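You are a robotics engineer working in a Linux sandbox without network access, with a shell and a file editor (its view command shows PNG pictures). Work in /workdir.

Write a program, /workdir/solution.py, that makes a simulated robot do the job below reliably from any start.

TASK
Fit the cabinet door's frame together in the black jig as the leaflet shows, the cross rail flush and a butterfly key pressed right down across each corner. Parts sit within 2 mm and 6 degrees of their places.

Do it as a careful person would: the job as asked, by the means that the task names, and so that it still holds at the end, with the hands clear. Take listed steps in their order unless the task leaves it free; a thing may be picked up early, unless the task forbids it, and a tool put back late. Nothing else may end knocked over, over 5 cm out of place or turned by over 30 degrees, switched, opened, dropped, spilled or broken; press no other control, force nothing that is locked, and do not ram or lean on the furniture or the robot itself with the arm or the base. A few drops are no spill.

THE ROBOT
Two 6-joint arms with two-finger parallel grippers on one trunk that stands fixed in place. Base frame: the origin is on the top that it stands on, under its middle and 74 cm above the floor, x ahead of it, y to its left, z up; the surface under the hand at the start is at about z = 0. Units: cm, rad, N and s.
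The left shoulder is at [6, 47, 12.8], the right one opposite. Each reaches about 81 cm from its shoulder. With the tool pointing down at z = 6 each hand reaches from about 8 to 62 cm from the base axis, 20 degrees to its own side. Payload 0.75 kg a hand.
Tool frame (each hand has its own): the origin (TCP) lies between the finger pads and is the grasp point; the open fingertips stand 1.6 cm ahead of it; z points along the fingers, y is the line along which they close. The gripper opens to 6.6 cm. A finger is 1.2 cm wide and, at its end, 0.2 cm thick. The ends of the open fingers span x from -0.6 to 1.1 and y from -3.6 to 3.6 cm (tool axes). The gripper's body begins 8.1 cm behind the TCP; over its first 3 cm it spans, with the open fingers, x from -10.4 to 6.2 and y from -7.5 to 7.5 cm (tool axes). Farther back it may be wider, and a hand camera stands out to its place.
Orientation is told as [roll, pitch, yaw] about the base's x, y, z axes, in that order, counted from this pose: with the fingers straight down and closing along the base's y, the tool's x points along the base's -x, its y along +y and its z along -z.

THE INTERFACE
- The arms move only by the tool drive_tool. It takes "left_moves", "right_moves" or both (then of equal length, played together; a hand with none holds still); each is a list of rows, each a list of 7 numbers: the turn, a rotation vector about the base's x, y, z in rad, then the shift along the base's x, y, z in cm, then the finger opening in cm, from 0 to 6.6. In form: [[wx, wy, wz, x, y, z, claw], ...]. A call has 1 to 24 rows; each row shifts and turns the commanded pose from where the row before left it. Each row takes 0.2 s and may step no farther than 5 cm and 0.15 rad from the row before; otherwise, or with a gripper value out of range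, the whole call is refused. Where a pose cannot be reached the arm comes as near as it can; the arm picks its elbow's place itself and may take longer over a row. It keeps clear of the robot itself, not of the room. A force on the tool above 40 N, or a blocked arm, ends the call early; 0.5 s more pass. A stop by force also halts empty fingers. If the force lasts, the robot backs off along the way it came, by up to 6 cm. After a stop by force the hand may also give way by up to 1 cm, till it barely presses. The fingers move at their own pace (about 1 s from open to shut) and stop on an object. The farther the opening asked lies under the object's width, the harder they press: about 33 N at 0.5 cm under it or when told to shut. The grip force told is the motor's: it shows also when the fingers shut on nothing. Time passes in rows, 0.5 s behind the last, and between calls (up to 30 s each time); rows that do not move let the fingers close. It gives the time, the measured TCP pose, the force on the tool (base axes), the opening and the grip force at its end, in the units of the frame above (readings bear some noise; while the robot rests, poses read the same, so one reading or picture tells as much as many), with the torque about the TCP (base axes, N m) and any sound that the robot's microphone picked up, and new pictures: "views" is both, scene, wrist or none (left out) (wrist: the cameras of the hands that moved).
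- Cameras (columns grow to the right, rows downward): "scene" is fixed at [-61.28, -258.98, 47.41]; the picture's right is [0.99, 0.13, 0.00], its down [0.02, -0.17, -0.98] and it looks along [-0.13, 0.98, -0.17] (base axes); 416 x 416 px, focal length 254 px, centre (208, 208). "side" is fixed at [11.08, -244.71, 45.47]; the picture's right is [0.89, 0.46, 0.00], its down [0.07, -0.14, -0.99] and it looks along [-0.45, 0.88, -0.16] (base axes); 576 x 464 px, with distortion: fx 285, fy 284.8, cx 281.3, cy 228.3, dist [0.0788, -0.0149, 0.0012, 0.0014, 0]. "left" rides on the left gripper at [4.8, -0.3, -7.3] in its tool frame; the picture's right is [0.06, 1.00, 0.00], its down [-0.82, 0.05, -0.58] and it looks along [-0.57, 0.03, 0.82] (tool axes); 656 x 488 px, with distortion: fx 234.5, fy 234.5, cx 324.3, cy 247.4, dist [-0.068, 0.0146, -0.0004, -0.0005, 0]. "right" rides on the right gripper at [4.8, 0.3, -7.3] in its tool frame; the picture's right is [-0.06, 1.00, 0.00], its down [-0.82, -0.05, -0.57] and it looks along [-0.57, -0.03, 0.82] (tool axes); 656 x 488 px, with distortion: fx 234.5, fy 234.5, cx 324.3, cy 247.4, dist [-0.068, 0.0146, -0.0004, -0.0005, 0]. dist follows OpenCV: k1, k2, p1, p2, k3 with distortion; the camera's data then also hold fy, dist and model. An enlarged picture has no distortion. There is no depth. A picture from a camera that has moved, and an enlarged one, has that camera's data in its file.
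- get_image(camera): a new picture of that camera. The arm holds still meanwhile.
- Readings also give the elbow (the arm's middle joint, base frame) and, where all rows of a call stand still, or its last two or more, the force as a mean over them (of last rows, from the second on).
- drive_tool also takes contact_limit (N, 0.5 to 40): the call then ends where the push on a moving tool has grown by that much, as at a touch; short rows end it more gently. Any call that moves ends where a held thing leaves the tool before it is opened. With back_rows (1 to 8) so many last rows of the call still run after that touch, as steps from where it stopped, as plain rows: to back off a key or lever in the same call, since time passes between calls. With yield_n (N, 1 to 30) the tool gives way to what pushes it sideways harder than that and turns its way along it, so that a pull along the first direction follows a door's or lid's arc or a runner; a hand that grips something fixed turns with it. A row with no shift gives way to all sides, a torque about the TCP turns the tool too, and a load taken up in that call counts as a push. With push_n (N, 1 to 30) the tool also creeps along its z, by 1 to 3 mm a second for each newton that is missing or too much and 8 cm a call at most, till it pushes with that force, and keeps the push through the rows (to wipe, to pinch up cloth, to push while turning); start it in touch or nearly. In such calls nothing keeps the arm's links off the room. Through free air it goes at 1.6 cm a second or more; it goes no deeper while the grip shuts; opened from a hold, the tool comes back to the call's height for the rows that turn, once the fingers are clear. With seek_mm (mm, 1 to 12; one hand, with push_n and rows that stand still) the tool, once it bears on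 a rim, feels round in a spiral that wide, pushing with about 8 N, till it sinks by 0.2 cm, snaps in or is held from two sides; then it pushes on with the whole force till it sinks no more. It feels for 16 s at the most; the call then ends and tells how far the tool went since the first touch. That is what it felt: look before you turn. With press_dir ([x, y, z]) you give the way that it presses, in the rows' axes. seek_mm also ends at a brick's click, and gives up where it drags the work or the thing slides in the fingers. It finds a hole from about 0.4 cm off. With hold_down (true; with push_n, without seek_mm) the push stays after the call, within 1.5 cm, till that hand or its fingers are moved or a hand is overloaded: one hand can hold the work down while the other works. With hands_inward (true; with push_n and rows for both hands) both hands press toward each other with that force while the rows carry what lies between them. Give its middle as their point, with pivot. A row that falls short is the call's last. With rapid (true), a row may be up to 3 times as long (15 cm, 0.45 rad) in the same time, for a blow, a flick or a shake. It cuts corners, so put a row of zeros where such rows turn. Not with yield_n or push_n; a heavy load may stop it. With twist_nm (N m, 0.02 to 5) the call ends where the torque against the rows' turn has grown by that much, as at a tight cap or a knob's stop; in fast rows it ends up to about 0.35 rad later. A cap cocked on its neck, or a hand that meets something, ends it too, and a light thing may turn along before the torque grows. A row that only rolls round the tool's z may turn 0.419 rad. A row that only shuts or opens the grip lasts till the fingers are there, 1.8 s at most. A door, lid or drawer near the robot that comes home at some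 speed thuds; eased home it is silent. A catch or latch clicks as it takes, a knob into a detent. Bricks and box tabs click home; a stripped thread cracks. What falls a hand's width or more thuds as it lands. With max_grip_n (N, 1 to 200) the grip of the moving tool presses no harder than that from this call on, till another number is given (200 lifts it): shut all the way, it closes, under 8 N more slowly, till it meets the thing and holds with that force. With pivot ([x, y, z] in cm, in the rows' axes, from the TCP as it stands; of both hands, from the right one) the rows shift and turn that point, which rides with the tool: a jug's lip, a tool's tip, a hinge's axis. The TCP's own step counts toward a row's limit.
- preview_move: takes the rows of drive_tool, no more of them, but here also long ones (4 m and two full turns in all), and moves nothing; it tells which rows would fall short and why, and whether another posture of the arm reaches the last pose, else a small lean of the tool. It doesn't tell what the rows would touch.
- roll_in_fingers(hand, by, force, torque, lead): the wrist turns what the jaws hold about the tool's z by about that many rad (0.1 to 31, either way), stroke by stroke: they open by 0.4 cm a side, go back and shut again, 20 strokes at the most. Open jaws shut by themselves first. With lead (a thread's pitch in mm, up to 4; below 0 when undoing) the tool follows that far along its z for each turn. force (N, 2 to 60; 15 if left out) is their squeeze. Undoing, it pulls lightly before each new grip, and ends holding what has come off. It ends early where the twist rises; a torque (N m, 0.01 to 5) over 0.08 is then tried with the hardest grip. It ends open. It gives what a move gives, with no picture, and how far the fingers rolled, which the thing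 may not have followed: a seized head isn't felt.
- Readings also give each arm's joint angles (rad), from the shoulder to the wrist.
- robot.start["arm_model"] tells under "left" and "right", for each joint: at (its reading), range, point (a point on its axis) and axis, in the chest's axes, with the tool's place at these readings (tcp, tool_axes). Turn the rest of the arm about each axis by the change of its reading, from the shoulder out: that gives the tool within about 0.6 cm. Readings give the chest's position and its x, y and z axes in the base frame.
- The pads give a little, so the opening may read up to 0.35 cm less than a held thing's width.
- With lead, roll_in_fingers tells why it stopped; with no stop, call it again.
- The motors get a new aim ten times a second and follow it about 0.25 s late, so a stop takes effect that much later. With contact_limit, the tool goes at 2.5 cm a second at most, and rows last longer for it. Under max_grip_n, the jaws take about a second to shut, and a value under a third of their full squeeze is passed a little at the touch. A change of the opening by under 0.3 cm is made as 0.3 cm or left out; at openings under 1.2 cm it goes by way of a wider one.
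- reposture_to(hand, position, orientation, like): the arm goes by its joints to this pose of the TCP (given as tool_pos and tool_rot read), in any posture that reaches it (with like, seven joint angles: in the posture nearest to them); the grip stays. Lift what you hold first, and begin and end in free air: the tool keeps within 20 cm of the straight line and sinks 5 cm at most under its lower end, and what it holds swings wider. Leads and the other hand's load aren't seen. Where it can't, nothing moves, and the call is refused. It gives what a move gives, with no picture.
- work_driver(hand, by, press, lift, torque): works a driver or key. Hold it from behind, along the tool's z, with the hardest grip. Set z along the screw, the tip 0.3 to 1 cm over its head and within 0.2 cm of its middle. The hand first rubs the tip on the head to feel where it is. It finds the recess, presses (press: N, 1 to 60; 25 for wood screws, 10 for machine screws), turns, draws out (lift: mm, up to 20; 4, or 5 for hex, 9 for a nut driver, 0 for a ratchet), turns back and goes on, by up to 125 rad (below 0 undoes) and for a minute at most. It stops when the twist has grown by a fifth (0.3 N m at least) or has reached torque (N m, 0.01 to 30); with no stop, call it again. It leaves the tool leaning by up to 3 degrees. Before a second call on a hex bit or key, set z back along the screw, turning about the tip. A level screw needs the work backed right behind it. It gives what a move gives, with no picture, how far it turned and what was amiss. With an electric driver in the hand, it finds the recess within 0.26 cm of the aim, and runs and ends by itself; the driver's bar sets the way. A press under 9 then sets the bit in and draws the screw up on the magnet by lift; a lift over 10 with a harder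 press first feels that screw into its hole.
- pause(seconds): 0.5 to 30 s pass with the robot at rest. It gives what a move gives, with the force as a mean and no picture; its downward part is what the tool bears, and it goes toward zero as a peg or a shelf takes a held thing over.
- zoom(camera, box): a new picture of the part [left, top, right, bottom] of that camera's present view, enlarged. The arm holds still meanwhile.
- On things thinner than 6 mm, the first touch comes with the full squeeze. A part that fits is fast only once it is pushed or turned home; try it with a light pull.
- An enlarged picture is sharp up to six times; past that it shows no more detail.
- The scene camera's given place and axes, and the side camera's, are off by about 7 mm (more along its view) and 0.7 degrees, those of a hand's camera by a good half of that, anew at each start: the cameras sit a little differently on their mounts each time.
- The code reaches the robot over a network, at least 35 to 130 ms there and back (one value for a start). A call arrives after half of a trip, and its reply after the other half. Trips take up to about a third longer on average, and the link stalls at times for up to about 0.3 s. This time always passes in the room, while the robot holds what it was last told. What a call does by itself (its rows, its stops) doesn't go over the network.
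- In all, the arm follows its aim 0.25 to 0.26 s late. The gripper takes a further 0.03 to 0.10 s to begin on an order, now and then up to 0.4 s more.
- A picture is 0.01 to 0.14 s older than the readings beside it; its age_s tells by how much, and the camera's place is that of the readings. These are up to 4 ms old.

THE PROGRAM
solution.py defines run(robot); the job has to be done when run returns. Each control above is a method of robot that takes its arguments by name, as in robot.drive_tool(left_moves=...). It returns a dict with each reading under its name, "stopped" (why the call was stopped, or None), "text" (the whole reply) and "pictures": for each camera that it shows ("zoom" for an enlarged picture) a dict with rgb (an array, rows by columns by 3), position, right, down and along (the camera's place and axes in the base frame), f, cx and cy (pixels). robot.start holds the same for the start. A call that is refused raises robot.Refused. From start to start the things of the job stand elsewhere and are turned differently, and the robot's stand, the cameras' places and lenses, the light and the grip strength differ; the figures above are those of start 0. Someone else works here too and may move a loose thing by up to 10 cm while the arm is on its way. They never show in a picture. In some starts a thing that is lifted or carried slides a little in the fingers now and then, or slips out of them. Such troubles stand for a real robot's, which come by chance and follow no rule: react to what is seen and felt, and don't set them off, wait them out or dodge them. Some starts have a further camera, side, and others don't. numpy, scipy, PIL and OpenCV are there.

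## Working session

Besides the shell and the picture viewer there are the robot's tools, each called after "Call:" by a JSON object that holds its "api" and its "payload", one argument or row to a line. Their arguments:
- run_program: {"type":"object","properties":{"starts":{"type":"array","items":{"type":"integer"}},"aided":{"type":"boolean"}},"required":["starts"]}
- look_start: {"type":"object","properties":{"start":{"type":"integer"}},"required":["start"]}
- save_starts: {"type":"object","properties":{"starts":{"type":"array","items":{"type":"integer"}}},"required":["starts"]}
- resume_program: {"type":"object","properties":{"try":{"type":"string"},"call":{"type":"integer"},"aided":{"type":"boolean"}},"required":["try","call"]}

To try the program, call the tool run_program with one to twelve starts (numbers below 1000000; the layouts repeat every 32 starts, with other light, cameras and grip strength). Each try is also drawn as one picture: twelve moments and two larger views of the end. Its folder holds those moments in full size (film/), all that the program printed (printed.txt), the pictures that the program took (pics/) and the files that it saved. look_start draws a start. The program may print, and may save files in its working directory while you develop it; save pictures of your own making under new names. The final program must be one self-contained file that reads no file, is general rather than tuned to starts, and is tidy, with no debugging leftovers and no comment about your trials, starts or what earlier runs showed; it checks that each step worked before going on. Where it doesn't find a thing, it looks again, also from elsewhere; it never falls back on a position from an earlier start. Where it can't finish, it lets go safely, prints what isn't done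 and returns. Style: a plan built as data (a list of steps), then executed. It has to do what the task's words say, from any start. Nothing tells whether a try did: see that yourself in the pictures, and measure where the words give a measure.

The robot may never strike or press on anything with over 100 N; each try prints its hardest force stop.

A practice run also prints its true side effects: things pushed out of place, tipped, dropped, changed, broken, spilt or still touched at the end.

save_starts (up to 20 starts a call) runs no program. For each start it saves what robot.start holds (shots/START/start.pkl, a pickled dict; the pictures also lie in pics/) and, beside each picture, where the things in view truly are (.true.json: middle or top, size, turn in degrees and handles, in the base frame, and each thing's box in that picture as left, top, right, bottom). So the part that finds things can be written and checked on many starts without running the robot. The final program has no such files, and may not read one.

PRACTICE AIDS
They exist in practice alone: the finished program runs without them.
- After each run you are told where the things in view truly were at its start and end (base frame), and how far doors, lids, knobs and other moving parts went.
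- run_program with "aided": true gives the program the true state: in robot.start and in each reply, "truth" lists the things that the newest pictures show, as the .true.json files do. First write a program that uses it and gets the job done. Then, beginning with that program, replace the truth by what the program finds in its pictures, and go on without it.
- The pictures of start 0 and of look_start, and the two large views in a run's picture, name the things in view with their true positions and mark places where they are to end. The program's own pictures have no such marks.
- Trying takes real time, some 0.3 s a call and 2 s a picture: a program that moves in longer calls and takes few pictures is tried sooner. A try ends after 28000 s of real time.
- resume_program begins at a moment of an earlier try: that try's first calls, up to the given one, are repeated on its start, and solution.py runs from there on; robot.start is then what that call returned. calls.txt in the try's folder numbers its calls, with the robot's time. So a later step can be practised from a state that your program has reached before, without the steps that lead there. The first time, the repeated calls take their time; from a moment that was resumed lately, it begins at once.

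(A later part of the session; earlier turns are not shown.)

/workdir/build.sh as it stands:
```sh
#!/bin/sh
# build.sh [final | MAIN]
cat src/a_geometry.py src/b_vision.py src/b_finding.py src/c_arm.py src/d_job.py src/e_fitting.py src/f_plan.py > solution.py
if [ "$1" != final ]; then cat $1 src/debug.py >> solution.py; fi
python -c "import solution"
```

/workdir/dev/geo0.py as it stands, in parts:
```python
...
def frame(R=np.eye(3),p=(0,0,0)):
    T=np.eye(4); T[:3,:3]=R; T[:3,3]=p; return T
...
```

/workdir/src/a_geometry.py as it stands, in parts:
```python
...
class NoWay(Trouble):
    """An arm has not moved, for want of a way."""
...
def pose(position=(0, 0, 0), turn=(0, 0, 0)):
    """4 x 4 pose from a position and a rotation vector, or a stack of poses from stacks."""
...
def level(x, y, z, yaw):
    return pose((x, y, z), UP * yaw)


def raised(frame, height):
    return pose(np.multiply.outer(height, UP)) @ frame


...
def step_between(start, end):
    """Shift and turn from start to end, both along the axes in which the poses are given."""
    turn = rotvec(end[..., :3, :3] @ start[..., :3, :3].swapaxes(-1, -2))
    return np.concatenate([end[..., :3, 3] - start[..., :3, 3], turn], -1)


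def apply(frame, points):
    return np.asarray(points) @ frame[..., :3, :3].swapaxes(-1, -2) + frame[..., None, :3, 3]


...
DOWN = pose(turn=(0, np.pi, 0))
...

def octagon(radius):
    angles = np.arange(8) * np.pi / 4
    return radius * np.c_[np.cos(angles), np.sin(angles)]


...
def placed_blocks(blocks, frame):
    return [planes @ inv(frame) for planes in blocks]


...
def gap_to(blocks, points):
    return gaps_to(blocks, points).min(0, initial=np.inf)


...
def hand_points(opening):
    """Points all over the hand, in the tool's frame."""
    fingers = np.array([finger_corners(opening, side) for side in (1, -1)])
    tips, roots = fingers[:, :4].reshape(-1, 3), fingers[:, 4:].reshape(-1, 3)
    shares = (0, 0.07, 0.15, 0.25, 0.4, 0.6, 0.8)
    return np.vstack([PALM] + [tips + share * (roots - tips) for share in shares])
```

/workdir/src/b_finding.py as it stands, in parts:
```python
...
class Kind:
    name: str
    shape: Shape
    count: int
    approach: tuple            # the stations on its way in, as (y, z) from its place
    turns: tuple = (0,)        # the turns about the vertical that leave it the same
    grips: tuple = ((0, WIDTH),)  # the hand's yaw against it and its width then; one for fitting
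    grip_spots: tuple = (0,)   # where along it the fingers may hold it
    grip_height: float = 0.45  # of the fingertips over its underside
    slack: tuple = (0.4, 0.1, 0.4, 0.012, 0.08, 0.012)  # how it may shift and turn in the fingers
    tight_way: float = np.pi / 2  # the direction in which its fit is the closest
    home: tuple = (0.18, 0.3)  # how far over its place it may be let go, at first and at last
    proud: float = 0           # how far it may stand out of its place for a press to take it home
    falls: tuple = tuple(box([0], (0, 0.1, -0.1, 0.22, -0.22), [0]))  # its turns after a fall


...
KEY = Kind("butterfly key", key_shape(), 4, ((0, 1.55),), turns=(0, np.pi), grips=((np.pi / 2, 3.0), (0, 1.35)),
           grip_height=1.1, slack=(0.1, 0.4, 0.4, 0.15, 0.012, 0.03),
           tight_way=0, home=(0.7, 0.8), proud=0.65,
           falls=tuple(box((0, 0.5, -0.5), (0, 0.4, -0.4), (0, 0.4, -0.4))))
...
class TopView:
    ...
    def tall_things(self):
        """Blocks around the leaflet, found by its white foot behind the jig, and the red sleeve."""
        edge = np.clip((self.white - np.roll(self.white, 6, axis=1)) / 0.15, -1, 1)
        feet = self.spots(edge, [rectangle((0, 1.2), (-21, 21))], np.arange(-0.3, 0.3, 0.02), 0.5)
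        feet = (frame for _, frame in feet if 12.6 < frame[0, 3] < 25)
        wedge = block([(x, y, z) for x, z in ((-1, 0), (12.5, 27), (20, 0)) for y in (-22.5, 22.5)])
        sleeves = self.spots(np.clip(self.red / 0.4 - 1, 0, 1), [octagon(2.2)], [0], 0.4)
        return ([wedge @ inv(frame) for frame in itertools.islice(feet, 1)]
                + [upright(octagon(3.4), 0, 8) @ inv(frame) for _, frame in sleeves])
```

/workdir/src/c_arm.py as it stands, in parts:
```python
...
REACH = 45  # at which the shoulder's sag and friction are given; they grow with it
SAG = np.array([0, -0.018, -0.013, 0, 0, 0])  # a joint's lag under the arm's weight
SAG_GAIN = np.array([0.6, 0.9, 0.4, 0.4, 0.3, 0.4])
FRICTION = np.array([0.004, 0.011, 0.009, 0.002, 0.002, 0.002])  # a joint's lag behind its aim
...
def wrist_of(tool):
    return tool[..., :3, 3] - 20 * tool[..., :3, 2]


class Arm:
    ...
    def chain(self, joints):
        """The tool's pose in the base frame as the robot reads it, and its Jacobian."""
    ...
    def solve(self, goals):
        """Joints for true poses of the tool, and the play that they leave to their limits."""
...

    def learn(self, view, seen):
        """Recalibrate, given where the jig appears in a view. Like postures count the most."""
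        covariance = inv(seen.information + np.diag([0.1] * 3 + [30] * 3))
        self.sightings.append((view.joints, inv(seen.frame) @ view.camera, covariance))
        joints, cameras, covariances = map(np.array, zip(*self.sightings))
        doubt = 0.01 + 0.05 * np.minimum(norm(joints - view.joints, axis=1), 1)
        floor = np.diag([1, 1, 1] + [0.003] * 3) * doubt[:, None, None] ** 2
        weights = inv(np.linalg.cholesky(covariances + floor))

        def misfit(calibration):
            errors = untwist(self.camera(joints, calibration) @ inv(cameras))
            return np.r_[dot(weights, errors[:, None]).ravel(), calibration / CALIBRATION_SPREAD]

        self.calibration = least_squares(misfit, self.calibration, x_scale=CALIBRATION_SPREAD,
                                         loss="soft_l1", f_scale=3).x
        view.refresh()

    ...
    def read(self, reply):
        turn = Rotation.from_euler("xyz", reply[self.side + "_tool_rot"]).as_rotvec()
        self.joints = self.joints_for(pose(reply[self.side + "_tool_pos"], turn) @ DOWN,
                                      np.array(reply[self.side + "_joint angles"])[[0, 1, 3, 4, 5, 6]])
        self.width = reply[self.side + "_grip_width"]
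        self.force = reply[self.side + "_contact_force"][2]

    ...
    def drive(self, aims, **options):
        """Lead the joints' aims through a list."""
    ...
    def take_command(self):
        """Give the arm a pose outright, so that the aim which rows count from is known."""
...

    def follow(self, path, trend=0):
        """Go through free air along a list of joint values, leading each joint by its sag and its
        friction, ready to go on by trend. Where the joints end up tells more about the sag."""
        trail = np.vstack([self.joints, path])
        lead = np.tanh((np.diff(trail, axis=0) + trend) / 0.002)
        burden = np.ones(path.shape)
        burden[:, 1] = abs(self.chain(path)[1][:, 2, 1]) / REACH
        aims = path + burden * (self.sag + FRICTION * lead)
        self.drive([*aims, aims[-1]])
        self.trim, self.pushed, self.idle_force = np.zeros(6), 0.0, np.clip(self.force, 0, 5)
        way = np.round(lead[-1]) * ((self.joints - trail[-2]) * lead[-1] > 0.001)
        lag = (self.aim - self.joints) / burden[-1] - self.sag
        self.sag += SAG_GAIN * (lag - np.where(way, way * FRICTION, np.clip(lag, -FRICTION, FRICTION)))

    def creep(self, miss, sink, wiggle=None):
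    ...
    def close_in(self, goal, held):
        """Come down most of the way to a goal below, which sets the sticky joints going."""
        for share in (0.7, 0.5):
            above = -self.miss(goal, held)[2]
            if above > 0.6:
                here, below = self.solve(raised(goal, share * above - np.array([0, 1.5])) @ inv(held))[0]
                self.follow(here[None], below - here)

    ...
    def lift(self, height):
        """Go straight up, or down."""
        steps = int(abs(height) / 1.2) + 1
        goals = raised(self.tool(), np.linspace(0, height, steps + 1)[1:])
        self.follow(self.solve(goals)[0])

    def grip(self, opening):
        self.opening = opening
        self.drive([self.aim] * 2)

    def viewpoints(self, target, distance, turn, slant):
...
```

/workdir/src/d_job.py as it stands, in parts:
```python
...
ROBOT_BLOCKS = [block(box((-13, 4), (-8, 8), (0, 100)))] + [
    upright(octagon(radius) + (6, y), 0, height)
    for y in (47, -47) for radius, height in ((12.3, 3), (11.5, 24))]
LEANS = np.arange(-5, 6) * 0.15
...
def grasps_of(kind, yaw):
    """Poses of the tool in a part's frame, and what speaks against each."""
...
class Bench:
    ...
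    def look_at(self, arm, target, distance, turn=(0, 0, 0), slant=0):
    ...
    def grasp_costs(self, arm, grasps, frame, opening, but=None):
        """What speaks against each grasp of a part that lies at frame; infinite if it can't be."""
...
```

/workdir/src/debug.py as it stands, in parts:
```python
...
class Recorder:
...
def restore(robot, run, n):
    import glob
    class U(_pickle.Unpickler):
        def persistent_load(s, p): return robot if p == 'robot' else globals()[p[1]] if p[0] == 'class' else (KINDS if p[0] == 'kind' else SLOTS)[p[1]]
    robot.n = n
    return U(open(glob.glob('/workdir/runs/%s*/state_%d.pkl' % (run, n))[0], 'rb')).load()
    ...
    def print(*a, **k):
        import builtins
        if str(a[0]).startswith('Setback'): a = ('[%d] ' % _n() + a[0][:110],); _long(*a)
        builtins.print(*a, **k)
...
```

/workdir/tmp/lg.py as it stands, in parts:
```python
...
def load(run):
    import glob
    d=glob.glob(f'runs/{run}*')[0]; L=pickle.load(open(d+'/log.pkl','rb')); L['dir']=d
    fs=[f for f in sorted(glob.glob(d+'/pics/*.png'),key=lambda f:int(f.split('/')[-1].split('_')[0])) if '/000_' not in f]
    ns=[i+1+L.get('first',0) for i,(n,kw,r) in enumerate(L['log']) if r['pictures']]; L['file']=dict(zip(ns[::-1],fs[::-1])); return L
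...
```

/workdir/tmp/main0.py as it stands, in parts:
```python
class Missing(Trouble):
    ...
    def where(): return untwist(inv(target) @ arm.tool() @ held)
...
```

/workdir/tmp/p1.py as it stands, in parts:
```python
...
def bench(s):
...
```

```bash
cd /workdir && grep -n "near right key" runs/043_start7/long.txt | head -20; cat > tmp/main.py <<'E'


def run(robot):
    import re
    j = restore(robot, '043_start7', 477); arm = j.arms[1]; part = j.loose[0]
    j.look_at(arm, part.frame[:3, 3] + (12, 0, 0), 20)
    for yaw, span in KEY.grips:
        G, _ = grasps_of(KEY, yaw); c = j.grasp_costs(arm, G, part.frame, span + 1.4, part)
        for k, g in enumerate(G):
            tools = raised(part.frame @ g, np.array([0, 1.4, 3, 4.4, 5.7]))
            q, play = arm.solve(tools); intr = -gap_to(placed_blocks(ROBOT_BLOCKS, arm.origin), apply(tools, hand_points(span + 1.4))).min(1)
            if play.min() < 0.05 or intr.min() > 2.5: continue
            out = []
            for qq, i in zip(q, intr):
                T = arm.chain(np.linspace(arm.aim, qq, 6))[0]
                t = robot.r.preview_move(right_moves=[[*map(float, np.roll(s, 3)), span + 1.4] for s in step_between(T[:-1], T[1:])])['text']
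                m = re.findall(r"row (\d): the arm would meet the robot's body; short by ([\d.]+)", t)
                out.append('%.1f:%s' % (i, '/'.join(a + '>' + b for a, b in m) or ('ok' if 'short' not in t else '?')))
            print('%.1f' % yaw, k // 11, '%.2f' % LEANS[k % 11], 'c%.1f' % c[k], *out)
E
./build.sh tmp/main.py
```

```text
91:== checkpoint near right key 477
92:[477] near right key right cost 4.0 lean 0.45 spot 0.0 
93:[478] Setback in 'fit the near right key': the right arm was stopped (None)
96:== checkpoint near right key 520
97:[520] near right key right cost 3.9 lean 0.60 spot 0.0 RELAY -15 0 -2
98:[521] Setback in 'fit the near right key': the right arm was stopped (None)
101:== checkpoint near right key 565
102:[565] near right key right cost 5.3 lean 0.45 spot 0.0 
103:[566] Setback in 'fit the near right key': the right arm was stopped (None)
106:== checkpoint near right key 609
107:[609] near right key right cost 5.9 lean 0.60 spot 0.0 RELAY -15 0 -2
108:[610] Setback in 'fit the near right key': the right arm was stopped (None)
```

Call:
{"api": "resume_program", "payload": {
  "try": "043_start7",
  "call": 477,
  "aided": true
}}

```text
start 7: the program ran to its end; ended at 719 s after 62 calls; force stops 0; side effects: none; picture: runs/044_start7/film.png
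truly, at the start (base frame, cm): long maple rail middle [29.2, 19.5, 0.9], turned -1.0 degrees; long maple rail middle [25.2, 28.2, 0.9], turned 170.0 degrees; short maple side middle [18.5, -22.6, 0.9], turned 87.0 degrees; short maple side middle [58.7, -40.2, 0.9], turned -95.0 degrees; walnut cross rail middle [49.9, 34.9, 0.9], turned -171.0 degrees; walnut butterfly key middle [19.3, -46.2, 1.0], turned 51.0 degrees; walnut butterfly key middle [24.4, -38.5, 1.0], turned 96.0 degrees; walnut butterfly key middle [36.2, -35.8, 1.0], turned 139.0 degrees; walnut butterfly key middle [35.9, -30.2, 1.0], turned 161.0 degrees; cabinet door leaflet middle [60.7, -4.8, 13.3], turned -90.0 degrees
truly, at the end (base frame, cm): long maple rail middle [28.5, -5.0, 2.4], turned -90.0 degrees; long maple rail middle [43.5, -5.0, 2.4], turned 90.0 degrees; short maple side middle [36.0, 6.0, 2.4], turned -180.0 degrees; short maple side middle [36.0, -16.0, 2.4], turned 0.0 degrees; walnut cross rail middle [36.0, -5.0, 2.4], turned -180.0 degrees; walnut butterfly key middle [19.3, -46.2, 1.0], turned 51.0 degrees; walnut butterfly key middle [28.6, 5.8, 3.1], turned 45.0 degrees; walnut butterfly key middle [43.3, -15.8, 3.1], turned 45.0 degrees; walnut butterfly key middle [43.3, 5.8, 3.1], turned 135.0 degrees; worn sanding sleeve middle [38.0, 61.0, 12.4], turned -90.0 degrees; blue scrap tray middle [34.0, 83.5, 1.8], turned -90.0 degrees; new sanding sleeve middle [31.0, 43.5, 3.8], turned -90.0 degrees
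1.6 0 -0.75 c6.5 0.9:5>1.0 0.9:5>1.2 0.9:5>1.1 0.9:5>1.1 0.9:5>1.1
1.6 0 -0.60 cinf 1.9:5>1.6 1.9:5>1.6 1.9:5>1.4 1.9:5>1.3 1.9:5>1.2
1.6 1 0.30 cinf 1.7:5>1.9 1.7:5>1.4 1.7:5>1.3 1.7:5>1.2 1.7:5>1.0
1.6 1 0.45 c3.2 0.8:5>1.0 0.7:5>0.8 0.7:5>0.9 0.7:5>0.8 0.7:5>0.8
1.6 1 0.60 c3.7 0.7:5>0.5 0.0:5>0.8 -0.0:5>0.8 -0.0:5>0.8 -0.0:5>0.7
1.6 1 0.75 c4.3 0.7:ok -0.1:5>0.7 -0.1:5>0.8 -0.1:5>0.8 -0.1:5>0.7
0.0 0 0.30 cinf 2.4:5>2.4 2.4:5>2.2 2.4:5>1.8 2.4:5>1.5 2.4:5>1.2
0.0 0 0.45 c4.2 1.1:5>1.8 1.1:5>1.6 1.1:5>1.4 1.1:5>1.2 1.1:5>1.1
0.0 0 0.60 c1.7 0.1:5>1.1 0.0:5>1.0 -0.2:5>1.1 -0.2:5>1.0 -0.2:5>0.9
0.0 0 0.75 c2.3 0.0:5>0.8 -0.1:5>1.0 -0.7:5>0.9 -0.7:5>0.8 -0.7:5>0.9
0.0 1 -0.75 c5.0 0.8:5>1.2 0.8:5>1.3 0.8:5>1.2 0.8:5>1.2 0.8:5>0.9
0.0 1 -0.60 cinf 2.0:5>2.2 2.0:5>2.0 2.0:5>1.7 2.0:5>1.4 2.0:5>1.2
calls 479 real 9 s, cpu 1 s
```

```bash
cd /workdir && cat > tmp/main.py <<'E'


def run(robot):
    import re
    j = restore(robot, '043_start7', 477); arm = j.arms[1]; part = j.loose[0]
    j.look_at(arm, part.frame[:3, 3] + (12, 0, 0), 20)
    def edge(a, z, lean, yaw, op, side=0):
        def at(r): return level(6 + r * np.cos(a), -47 + r * np.sin(a), z, a) @ pose(turn=(0, lean, 0)) @ pose(turn=(0, 0, yaw)) @ DOWN
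        q = arm.solve(arm.origin @ at(26))[0] + arm.calibration[6:12]
        T = np.array([*arm.chain(np.linspace(arm.aim, q, 5))[0], at(9)])
        t = robot.r.preview_move(right_moves=[[*map(float, np.roll(s, 3)), op] for s in step_between(T[:-1], T[1:])])['text']
        m = re.findall(r"row (\d): the arm would meet the robot's body; short by ([\d.]+)", t)
        return '%.1f' % (9 + float(m[0][1])) if m and m[0][0] == '5' else '?' if 'short' in t else 'ok'
    for lean, yaw, op, z in ((.75, 0, 4.4, 2), (.75, 0, 2, 2), (.75, 0, 6.6, 2), (.75, 0, 4.4, 6), (.75, 0, 4.4, 12), (.75, .8, 4.4, 2), (.75, 1.57, 4.4, 2), (.45, 0, 4.4, 2), (.45, .8, 4.4, 2), (.45, 1.57, 4.4, 2), (0, 0, 4.4, 2), (0, .8, 4.4, 2), (0, 1.57, 4.4, 2), (0, 2.4, 4.4, 2), (0, 3, 4.4, 2)):
        print(lean, yaw, op, z, '|', *(edge(a, z, lean, yaw, op) for a in np.radians([-90, -67, -45, -22, 0, 22, 45, 67, 90, 112])))
E
./build.sh tmp/main.py
```

```text
(no output)
```

Call:
{"api": "resume_program", "payload": {
  "try": "043_start7",
  "call": 477,
  "aided": true
}}

```text
start 7: the program ran to its end; ended at 726 s after 152 calls; force stops 0; side effects: none; picture: runs/045_start7/film.png
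truly, at the start (base frame, cm): long maple rail middle [29.2, 19.5, 0.9], turned -1.0 degrees; long maple rail middle [25.2, 28.2, 0.9], turned 170.0 degrees; short maple side middle [18.5, -22.6, 0.9], turned 87.0 degrees; short maple side middle [58.7, -40.2, 0.9], turned -95.0 degrees; walnut cross rail middle [49.9, 34.9, 0.9], turned -171.0 degrees; walnut butterfly key middle [19.3, -46.2, 1.0], turned 51.0 degrees; walnut butterfly key middle [24.4, -38.5, 1.0], turned 96.0 degrees; walnut butterfly key middle [36.2, -35.8, 1.0], turned 139.0 degrees; walnut butterfly key middle [35.9, -30.2, 1.0], turned 161.0 degrees; cabinet door leaflet middle [60.7, -4.8, 13.3], turned -90.0 degrees
truly, at the end (base frame, cm): long maple rail middle [28.5, -5.0, 2.4], turned -90.0 degrees; long maple rail middle [43.5, -5.0, 2.4], turned 90.0 degrees; short maple side middle [36.0, 6.0, 2.4], turned -180.0 degrees; short maple side middle [36.0, -16.0, 2.4], turned 0.0 degrees; walnut cross rail middle [36.0, -5.0, 2.4], turned -180.0 degrees; walnut butterfly key middle [19.3, -46.2, 1.0], turned 51.0 degrees; walnut butterfly key middle [43.3, -15.8, 3.1], turned 45.0 degrees; spindle knob middle [38.0, 61.0, 18.7], turned -90.0 degrees; clamping washer middle [38.0, 61.0, 17.0], turned -90.0 degrees; worn sanding sleeve middle [38.0, 61.0, 12.4], turned -90.0 degrees; blue scrap tray middle [34.0, 83.5, 1.8], turned -90.0 degrees; new sanding sleeve middle [31.0, 43.5, 3.8], turned -90.0 degrees
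0.75 0 4.4 2 | 11.7 11.6 11.8 11.7 11.7 11.9 11.8 11.7 11.7 11.4
0.75 0 2 2 | 11.7 11.6 11.8 11.7 11.7 11.9 11.8 11.7 11.7 11.4
0.75 0 6.6 2 | 11.7 11.6 11.8 11.7 11.7 11.9 11.8 11.7 11.7 11.4
0.75 0 4.4 6 | 12.9 12.8 13.2 13.0 12.9 13.2 13.1 13.0 12.8 12.7
0.75 0 4.4 12 | ok ok ok ok ok ok ok ok ok ok
0.75 0.8 4.4 2 | 13.7 13.9 14.8 14.6 14.2 15.0 14.6 13.7 14.7 14.6
0.75 1.57 4.4 2 | 15.0 14.1 15.3 15.6 14.7 15.5 15.5 14.7 15.0 15.3
0.45 0 4.4 2 | 12.0 11.9 12.1 12.0 11.9 12.2 12.0 12.0 11.8 11.6
0.45 0.8 4.4 2 | 13.7 14.3 15.1 14.7 14.4 15.1 14.6 13.8 14.9 14.8
0.45 1.57 4.4 2 | 15.1 14.4 15.3 15.7 14.9 15.7 15.8 14.8 15.1 15.5
0 0 4.4 2 | 13.8 13.8 13.8 13.6 13.8 13.9 13.8 13.8 13.6 13.2
0 0.8 4.4 2 | 16.2 17.0 17.7 17.3 17.1 17.9 17.2 16.5 17.5 17.4
0 1.57 4.4 2 | 17.5 16.8 17.7 17.7 17.2 17.9 17.9 17.2 17.3 17.7
0 2.4 4.4 2 | 17.3 16.0 16.8 17.6 17.4 16.8 17.6 17.3 15.8 17.2
0 3 4.4 2 | 15.7 15.7 15.6 15.9 15.8 15.7 15.8 15.8 16.0 16.0
calls 479 real 19 s, cpu 1 s
```

```bash
cd /workdir && cat > tmp/pv2.py <<'E'
import sys,pickle,re,itertools; sys.path[:0]=['.']
import numpy as np, solution as S
out=pickle.load(open('runs/042_start7/prev.pkl','rb'))
G=np.array([o[0] for o in out[:300]]); bad=np.array(["robot's body" in o[3] for o in out[:300]])
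sweep={(.75,0,2):11.9,(.75,0,6):13.2,(.75,.8,2):15.0,(.75,1.57,2):15.5,(.45,0,2):12.2,(.45,.8,2):15.1,(.45,1.57,2):15.8,(0,0,2):13.9,(0,.8,2):17.9,(0,1.57,2):17.9,(0,2.4,2):17.6,(0,3,2):16}
H=S.hand_points(6.6)
for (lean,yaw,z),r in sweep.items():
    P=S.apply(S.level(r,0,z,0)@S.pose(turn=(0,lean,0))@S.pose(turn=(0,0,yaw))@S.DOWN,H); rr=np.hypot(P[:,0],P[:,1])
    print(lean,yaw,z,' '.join('z<%d: %.1f'%(h,rr[P[:,2]<h].min()) for h in (7,9,10,11,12,14,24)))
P=S.apply(G,H); rr=np.hypot(P[...,0]-6,P[...,1]+47)
res=[]
for R1,H1,R2 in itertools.product(np.arange(10,12.6,.25),(9,10,11,12,13,14,15,16),np.arange(7,11.6,.5)):
    g=np.minimum(np.maximum(rr-R1,P[...,2]-H1),np.maximum(rr-R2,P[...,2]-24)).min(1)
    res.append((int((bad&(g>0)).sum()),int((~bad&(g<0)).sum()),R1,H1,R2))
for k in range(5): print(sorted([r for r in res if r[0]==k],key=lambda r:r[1])[:3])
G=np.array([o[0] for o in out[300:]]); bad=np.array(["robot's body" in o[3] for o in out[300:]]); g=S.gap_to(S.ROBOT_BLOCKS[:1],S.apply(G,H)).min(1); print(np.sort(g[bad]).round(1))
E
python tmp/pv2.py
```

```text
0.75 0 2 z<7: 10.7 z<9: 10.7 z<10: 10.7 z<11: 10.7 z<12: 10.7 z<14: 10.7 z<24: 10.7
0.75 0 6 z<7: 11.9 z<9: 11.9 z<10: 11.9 z<11: 11.9 z<12: 11.9 z<14: 11.9 z<24: 11.9
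0.75 0.8 2 z<7: 11.8 z<9: 11.8 z<10: 11.8 z<11: 11.8 z<12: 11.8 z<14: 11.8 z<24: 11.8
0.75 1.57 2 z<7: 11.9 z<9: 11.9 z<10: 11.9 z<11: 11.9 z<12: 11.9 z<14: 11.9 z<24: 11.9
0.45 0 2 z<7: 11.2 z<9: 11.2 z<10: 11.2 z<11: 11.2 z<12: 9.7 z<14: 9.7 z<24: 9.7
0.45 0.8 2 z<7: 11.7 z<9: 11.7 z<10: 11.7 z<11: 11.7 z<12: 11.7 z<14: 11.3 z<24: 11.3
0.45 1.57 2 z<7: 12.0 z<9: 12.0 z<10: 12.0 z<11: 12.0 z<12: 12.0 z<14: 12.0 z<24: 12.0
0 0 2 z<7: 11.8 z<9: 11.3 z<10: 7.7 z<11: 7.7 z<12: 7.7 z<14: 7.7 z<24: 7.7
0 0.8 2 z<7: 12.9 z<9: 12.3 z<10: 10.0 z<11: 10.0 z<12: 10.0 z<14: 10.0 z<24: 10.0
0 1.57 2 z<7: 13.4 z<9: 13.0 z<10: 10.4 z<11: 10.4 z<12: 10.4 z<14: 10.4 z<24: 10.4
0 2.4 2 z<7: 14.1 z<9: 13.7 z<10: 10.0 z<11: 10.0 z<12: 10.0 z<14: 10.0 z<24: 10.0
0 3 2 z<7: 15.0 z<9: 14.7 z<10: 5.4 z<11: 5.4 z<12: 5.4 z<14: 5.4 z<24: 5.4
[(0, 56, np.float64(12.25), 9, np.float64(7.0)), (0, 60, np.float64(12.25), 9, np.float64(7.5)), (0, 64, np.float64(12.5), 9, np.float64(7.0))]
[(1, 42, np.float64(12.0), 9, np.float64(7.0)), (1, 46, np.float64(12.0), 9, np.float64(7.5)), (1, 48, np.float64(11.75), 10, np.float64(7.0))]
[(2, 32, np.float64(11.75), 9, np.float64(7.0)), (2, 36, np.float64(11.75), 9, np.float64(7.5)), (2, 39, np.float64(11.5), 10, np.float64(7.0))]
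[(3, 37, np.float64(10.75), 11, np.float64(7.0)), (3, 43, np.float64(10.75), 11, np.float64(7.5)), (3, 47, np.float64(10.75), 11, np.float64(8.0))]
[(4, 33, np.float64(11.25), 10, np.float64(7.0)), (4, 36, np.float64(11.25), 10, np.float64(7.5)), (4, 38, np.float64(10.25), 13, np.float64(7.0))]
[-4.2 -3.6 -3.4 -3.3 -3.3 -2.7 -2.5 -2.3 -2.3 -2.1 -2.  -1.7 -1.6 -1.6]
```

```bash
cd /workdir && cat runs/0{38,39,40,43}_*/long.txt | grep " load " | python -c "
import sys,re,collections
d=collections.defaultdict(list)
for l in sys.stdin:
    m=re.findall(r'([A-Z])(\d\.\d\d)/(\d+)',l); d[m[0][0]].append(max(float(x[1]) for x in m))
for k,v in d.items(): print(k,len(v),sorted(v)[:14])
"; cat runs/0{38,39,40,43}_*/long.txt | grep " gauge " | grep -v checkpoint | python -c "
import sys,re,collections
d=collections.defaultdict(list)
for l in sys.stdin:
    for x in re.findall(r'([A-Z])(\d\.\d\d)/(\d+)',l): d[x[0]].append(float(x[1]))
for k,v in d.items(): print(k,len(v),sorted(v)[:14])
"; grep -H "confirm.*False" runs/0{38,39,40,43}_*/long.txt | cut -c1-150; grep -H Setback runs/0{38,39,40,43}_*/long.txt | cut -c1-170 | grep -v stopped
```

```text
R 66 [0.77, 0.79, 0.8, 0.81, 0.82, 0.84, 0.85, 0.85, 0.87, 0.87, 0.88, 0.89, 0.89, 0.9]
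S 76 [0.65, 0.72, 0.72, 0.76, 0.77, 0.77, 0.77, 0.78, 0.79, 0.79, 0.8, 0.8, 0.81, 0.83]
C 36 [0.79, 0.82, 0.83, 0.84, 0.84, 0.85, 0.85, 0.85, 0.86, 0.86, 0.87, 0.87, 0.88, 0.88]
K 138 [0.28, 0.33, 0.7, 0.73, 0.73, 0.76, 0.76, 0.77, 0.78, 0.79, 0.8, 0.8, 0.8, 0.8]
J 142 [0.0, 0.55, 0.7, 0.71, 0.72, 0.72, 0.73, 0.73, 0.74, 0.75, 0.76, 0.76, 0.77, 0.78]
R 94 [0.58, 0.72, 0.77, 0.78, 0.79, 0.81, 0.81, 0.82, 0.83, 0.84, 0.86, 0.86, 0.87, 0.89]
S 62 [0.68, 0.71, 0.75, 0.77, 0.8, 0.82, 0.84, 0.84, 0.85, 0.86, 0.86, 0.86, 0.87, 0.87]
runs/039_start12/long.txt:  [471] confirm near rail False R0.78/617 R0.78/617 0.15 -0.10 0.22 -0.022 -0.012 -0.001
runs/039_start2/long.txt:  [436] confirm cross rail False C0.86/501 C0.88/481 0.06 0.01 -0.06 0.058 0.030 -0.026
runs/039_start2/long.txt:  [584] confirm cross rail False C0.83/481 C0.84/481 0.08 -0.03 -0.11 0.011 0.027 -0.010
runs/040_start7/long.txt:  [238] confirm far rail False R0.80/588 R0.80/586 -0.06 -0.04 0.09 -0.050 0.015 -0.012
runs/043_start7/long.txt:  [237] confirm far rail False R0.81/597 R0.81/597 0.00 -0.04 0.08 -0.051 0.015 -0.013
runs/043_start7/long.txt:  [237] confirm left side False S0.69/469 S0.68/469 0.09 -0.21 -0.09 -0.058 -0.019 0.010
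runs/043_start9/long.txt:  [945] confirm right side False S0.25/485 S0.34/579 0.02 0.14 0.92 0.024 -0.044 0.014
runs/043_start9/long.txt:  [945] confirm far right key False K0.39/168 K0.42/170 -0.08 -0.06 0.05 0.012 0.014 -0.010
runs/043_start9/long.txt:  [949] confirm right side False S0.26/413 S0.24/530 -0.02 0.07 0.22 0.031 -0.041 -0.004
runs/043_start9/long.txt:  [949] confirm far right key False K0.36/168 K0.35/169 -0.09 0.13 -0.05 -0.009 0.007 -0.006
runs/043_start9/long.txt:  [954] confirm right side False S0.27/473 S0.26/580 -0.01 -0.04 0.10 -0.053 0.009 0.009
runs/043_start9/long.txt:  [954] confirm far right key False K0.31/166 K0.29/166 -0.10 -0.01 -0.00 0.019 -0.014 0.002
runs/039_start12/long.txt:[181] Setback in 'fit the left side': the short side is no longer where it was
runs/039_start14/long.txt:[447] Setback in 'fit the near right key': no hand can take the butterfly key to its place
runs/039_start14/long.txt:[495] Setback in 'fit the near right key': no hand can take the butterfly key to its place
runs/039_start14/long.txt:[544] Setback in 'fit the near right key': no hand can take the butterfly key to its place
runs/039_start14/long.txt:[592] Setback in 'fit the near right key': no hand can take the butterfly key to its place
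runs/039_start2/long.txt:[439] Setback in 'fit the far right key': the butterfly key is no longer where it was
runs/040_start5/long.txt:[120] Setback in 'fit the near rail': the long rail is no longer where it was
runs/040_start7/long.txt:[111] Setback in 'fit the near rail': the long rail is no longer where it was
runs/040_start8/long.txt:[276] Setback in 'fit the cross rail': the cross rail is no longer where it was
runs/043_start11/long.txt:[187] Setback in 'fit the right side': the short side is no longer where it was
runs/043_start13/long.txt:[338] Setback in 'fit the far left key': the right arm finds no way
runs/043_start7/long.txt:[75] Setback in 'fit the far rail': the long rail is no longer where it was
runs/043_start9/long.txt:[667] Setback in 'fit the far right key': no butterfly key is to be seen
runs/043_start9/long.txt:[723] Setback in 'fit the far right key': no hand can take the butterfly key to its place
runs/043_start9/long.txt:[797] Setback in 'fit the far right key': the left arm finds no way
runs/043_start9/long.txt:[954] Setback in 'fit the far right key': the far right key is not in its placecat: 'runs/038_*/long.txt': No such file or directory
cat: 'runs/038_*/long.txt': No such file or directory
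grep: runs/038_*/long.txt: No such file or directory
grep: runs/038_*/long.txt: No such file or directory
```

```bash
cd /workdir && rm -rf tmp/src_043 && cp -r src tmp/src_043 && python - <<'E'
def edit(p, *pairs):
    s=open(p).read()
    for a,b in pairs:
        assert s.count(a)==1,(p,a,s.count(a))
        s=s.replace(a,b)
    open(p,'w').write(s)

edit('src/a_geometry.py',
("""def octagon(radius):
    angles = np.arange(8) * np.pi / 4
""","""def circle(radius):
    angles = np.arange(16) * np.pi / 8
"""))
s=open('src/b_finding.py').read().replace('octagon(2.2)','circle(2.1)').replace('octagon(3.4)','circle(3.2)'); open('src/b_finding.py','w').write(s)
edit('src/b_finding.py',
("""    grip_height: float = 0.45""","""    skews: tuple = (0,)        # by how much the closing fingers may turn it
    grip_height: float = 0.45"""),
("""           grip_height=1.1, slack""","""           skews=(0, 0.38, -0.38), grip_height=1.1, slack"""))

edit('src/c_arm.py',
("""    def follow(self, path, trend=0):""","""    def burden(self, joints):
        \"\"\"By what factor the sag and the friction of each joint have grown.\"\"\"
        burden = np.ones(joints.shape)
        burden[..., 1] = abs(self.chain(joints)[1][..., 2, 1]) / REACH
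        return burden

    def follow(self, path, trend=0):"""),
("""        burden = np.ones(path.shape)
        burden[:, 1] = abs(self.chain(path)[1][:, 2, 1]) / REACH
        aims =""","""        burden = self.burden(path)
        aims ="""),
("""        self.sag += SAG_GAIN * (lag - np.where(way, way * FRICTION, np.clip(lag, -FRICTION, FRICTION)))
""","""        lag -= np.where(way, way * FRICTION, np.clip(lag, -FRICTION, FRICTION))
        self.sag = np.clip(self.sag + SAG_GAIN * lag, SAG - 0.025, SAG + 0.025)

    def relax(self):
        \"\"\"Take the strain out of the arm, so that it doesn't spring when it is set free.\"\"\"
        self.drive([self.joints + self.burden(self.joints) * self.sag] * 2)
"""),
("""    def learn(self, view, seen):""","""    def path_through(self, goals):
        joints, play = self.solve(goals)
        if play.min() < -0.02:
            raise NoWay(f"the {self.side} arm is at the end of its reach")
        return joints

    def learn(self, view, seen):"""),
("""                here, below = self.solve(raised(goal, share * above - np.array([0, 1.5])) @ inv(held))[0]
""","""                heights = share * above - np.array([0, 1.5])
                here, below = self.path_through(raised(goal, heights) @ inv(held))
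"""),
("""        self.follow(self.solve(goals)[0])

    def grip(self, opening):
        self.opening = opening
        self.drive([self.aim] * 2)
""","""        self.follow(self.path_through(goals))

    def grip(self, opening):
        self.opening = opening
        try:
            self.drive([self.aim] * 2)
        except Trouble:
            self.take_command()
"""),
)
E
grep -n "octagon" src/*.py tmp/p1.py; python - <<'E'
import sys; sys.path[:0]=['/workdir/tmp','/workdir']
import os; os.chdir('/workdir')
from p1 import *
b,j=bench(0); a=b.arms[0]
for e in (0.6,0.5,0.4,0.3,0.25,0.2,0.15,0.1):
    q=np.array([0,0.9,e,0,1.2,0]); T,J=a.chain(q); print(e,np.linalg.norm(S.wrist_of(T)-a.pivots[1]).round(2),np.linalg.svd(J)[1][-1].round(3))
print(a.pivots)
E
```

```text
src/d_job.py:7:    upright(octagon(radius) + (6, y), 0, height)
tmp/p1.py:14:    b.fixed=[S.TABLE,*S.JIG.blocks,wedge@S.inv(B@S.level(*lf['centre'][:2],0,np.radians(lf['yaw']+90))@S.pose((-9.65,0,0))),S.upright(S.octagon(3.4),0,8)@S.inv(S.level(-5,48.5,-1.2,0))]
0.6 59.34 0.223
0.5 59.88 0.175
0.4 60.26 0.123
0.3 60.49 0.066
0.25 60.55 0.035
0.2 60.57 0.003
0.15 60.56 0.031
0.1 60.5 0.066
[[ 6.   47.01  8.02]
 [ 6.   47.01 12.82]
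 [15.83 27.48 34.21]
 [24.56 10.12 38.94]
 [28.93  1.44 41.3 ]
 [28.81  1.65 30.83]]
```

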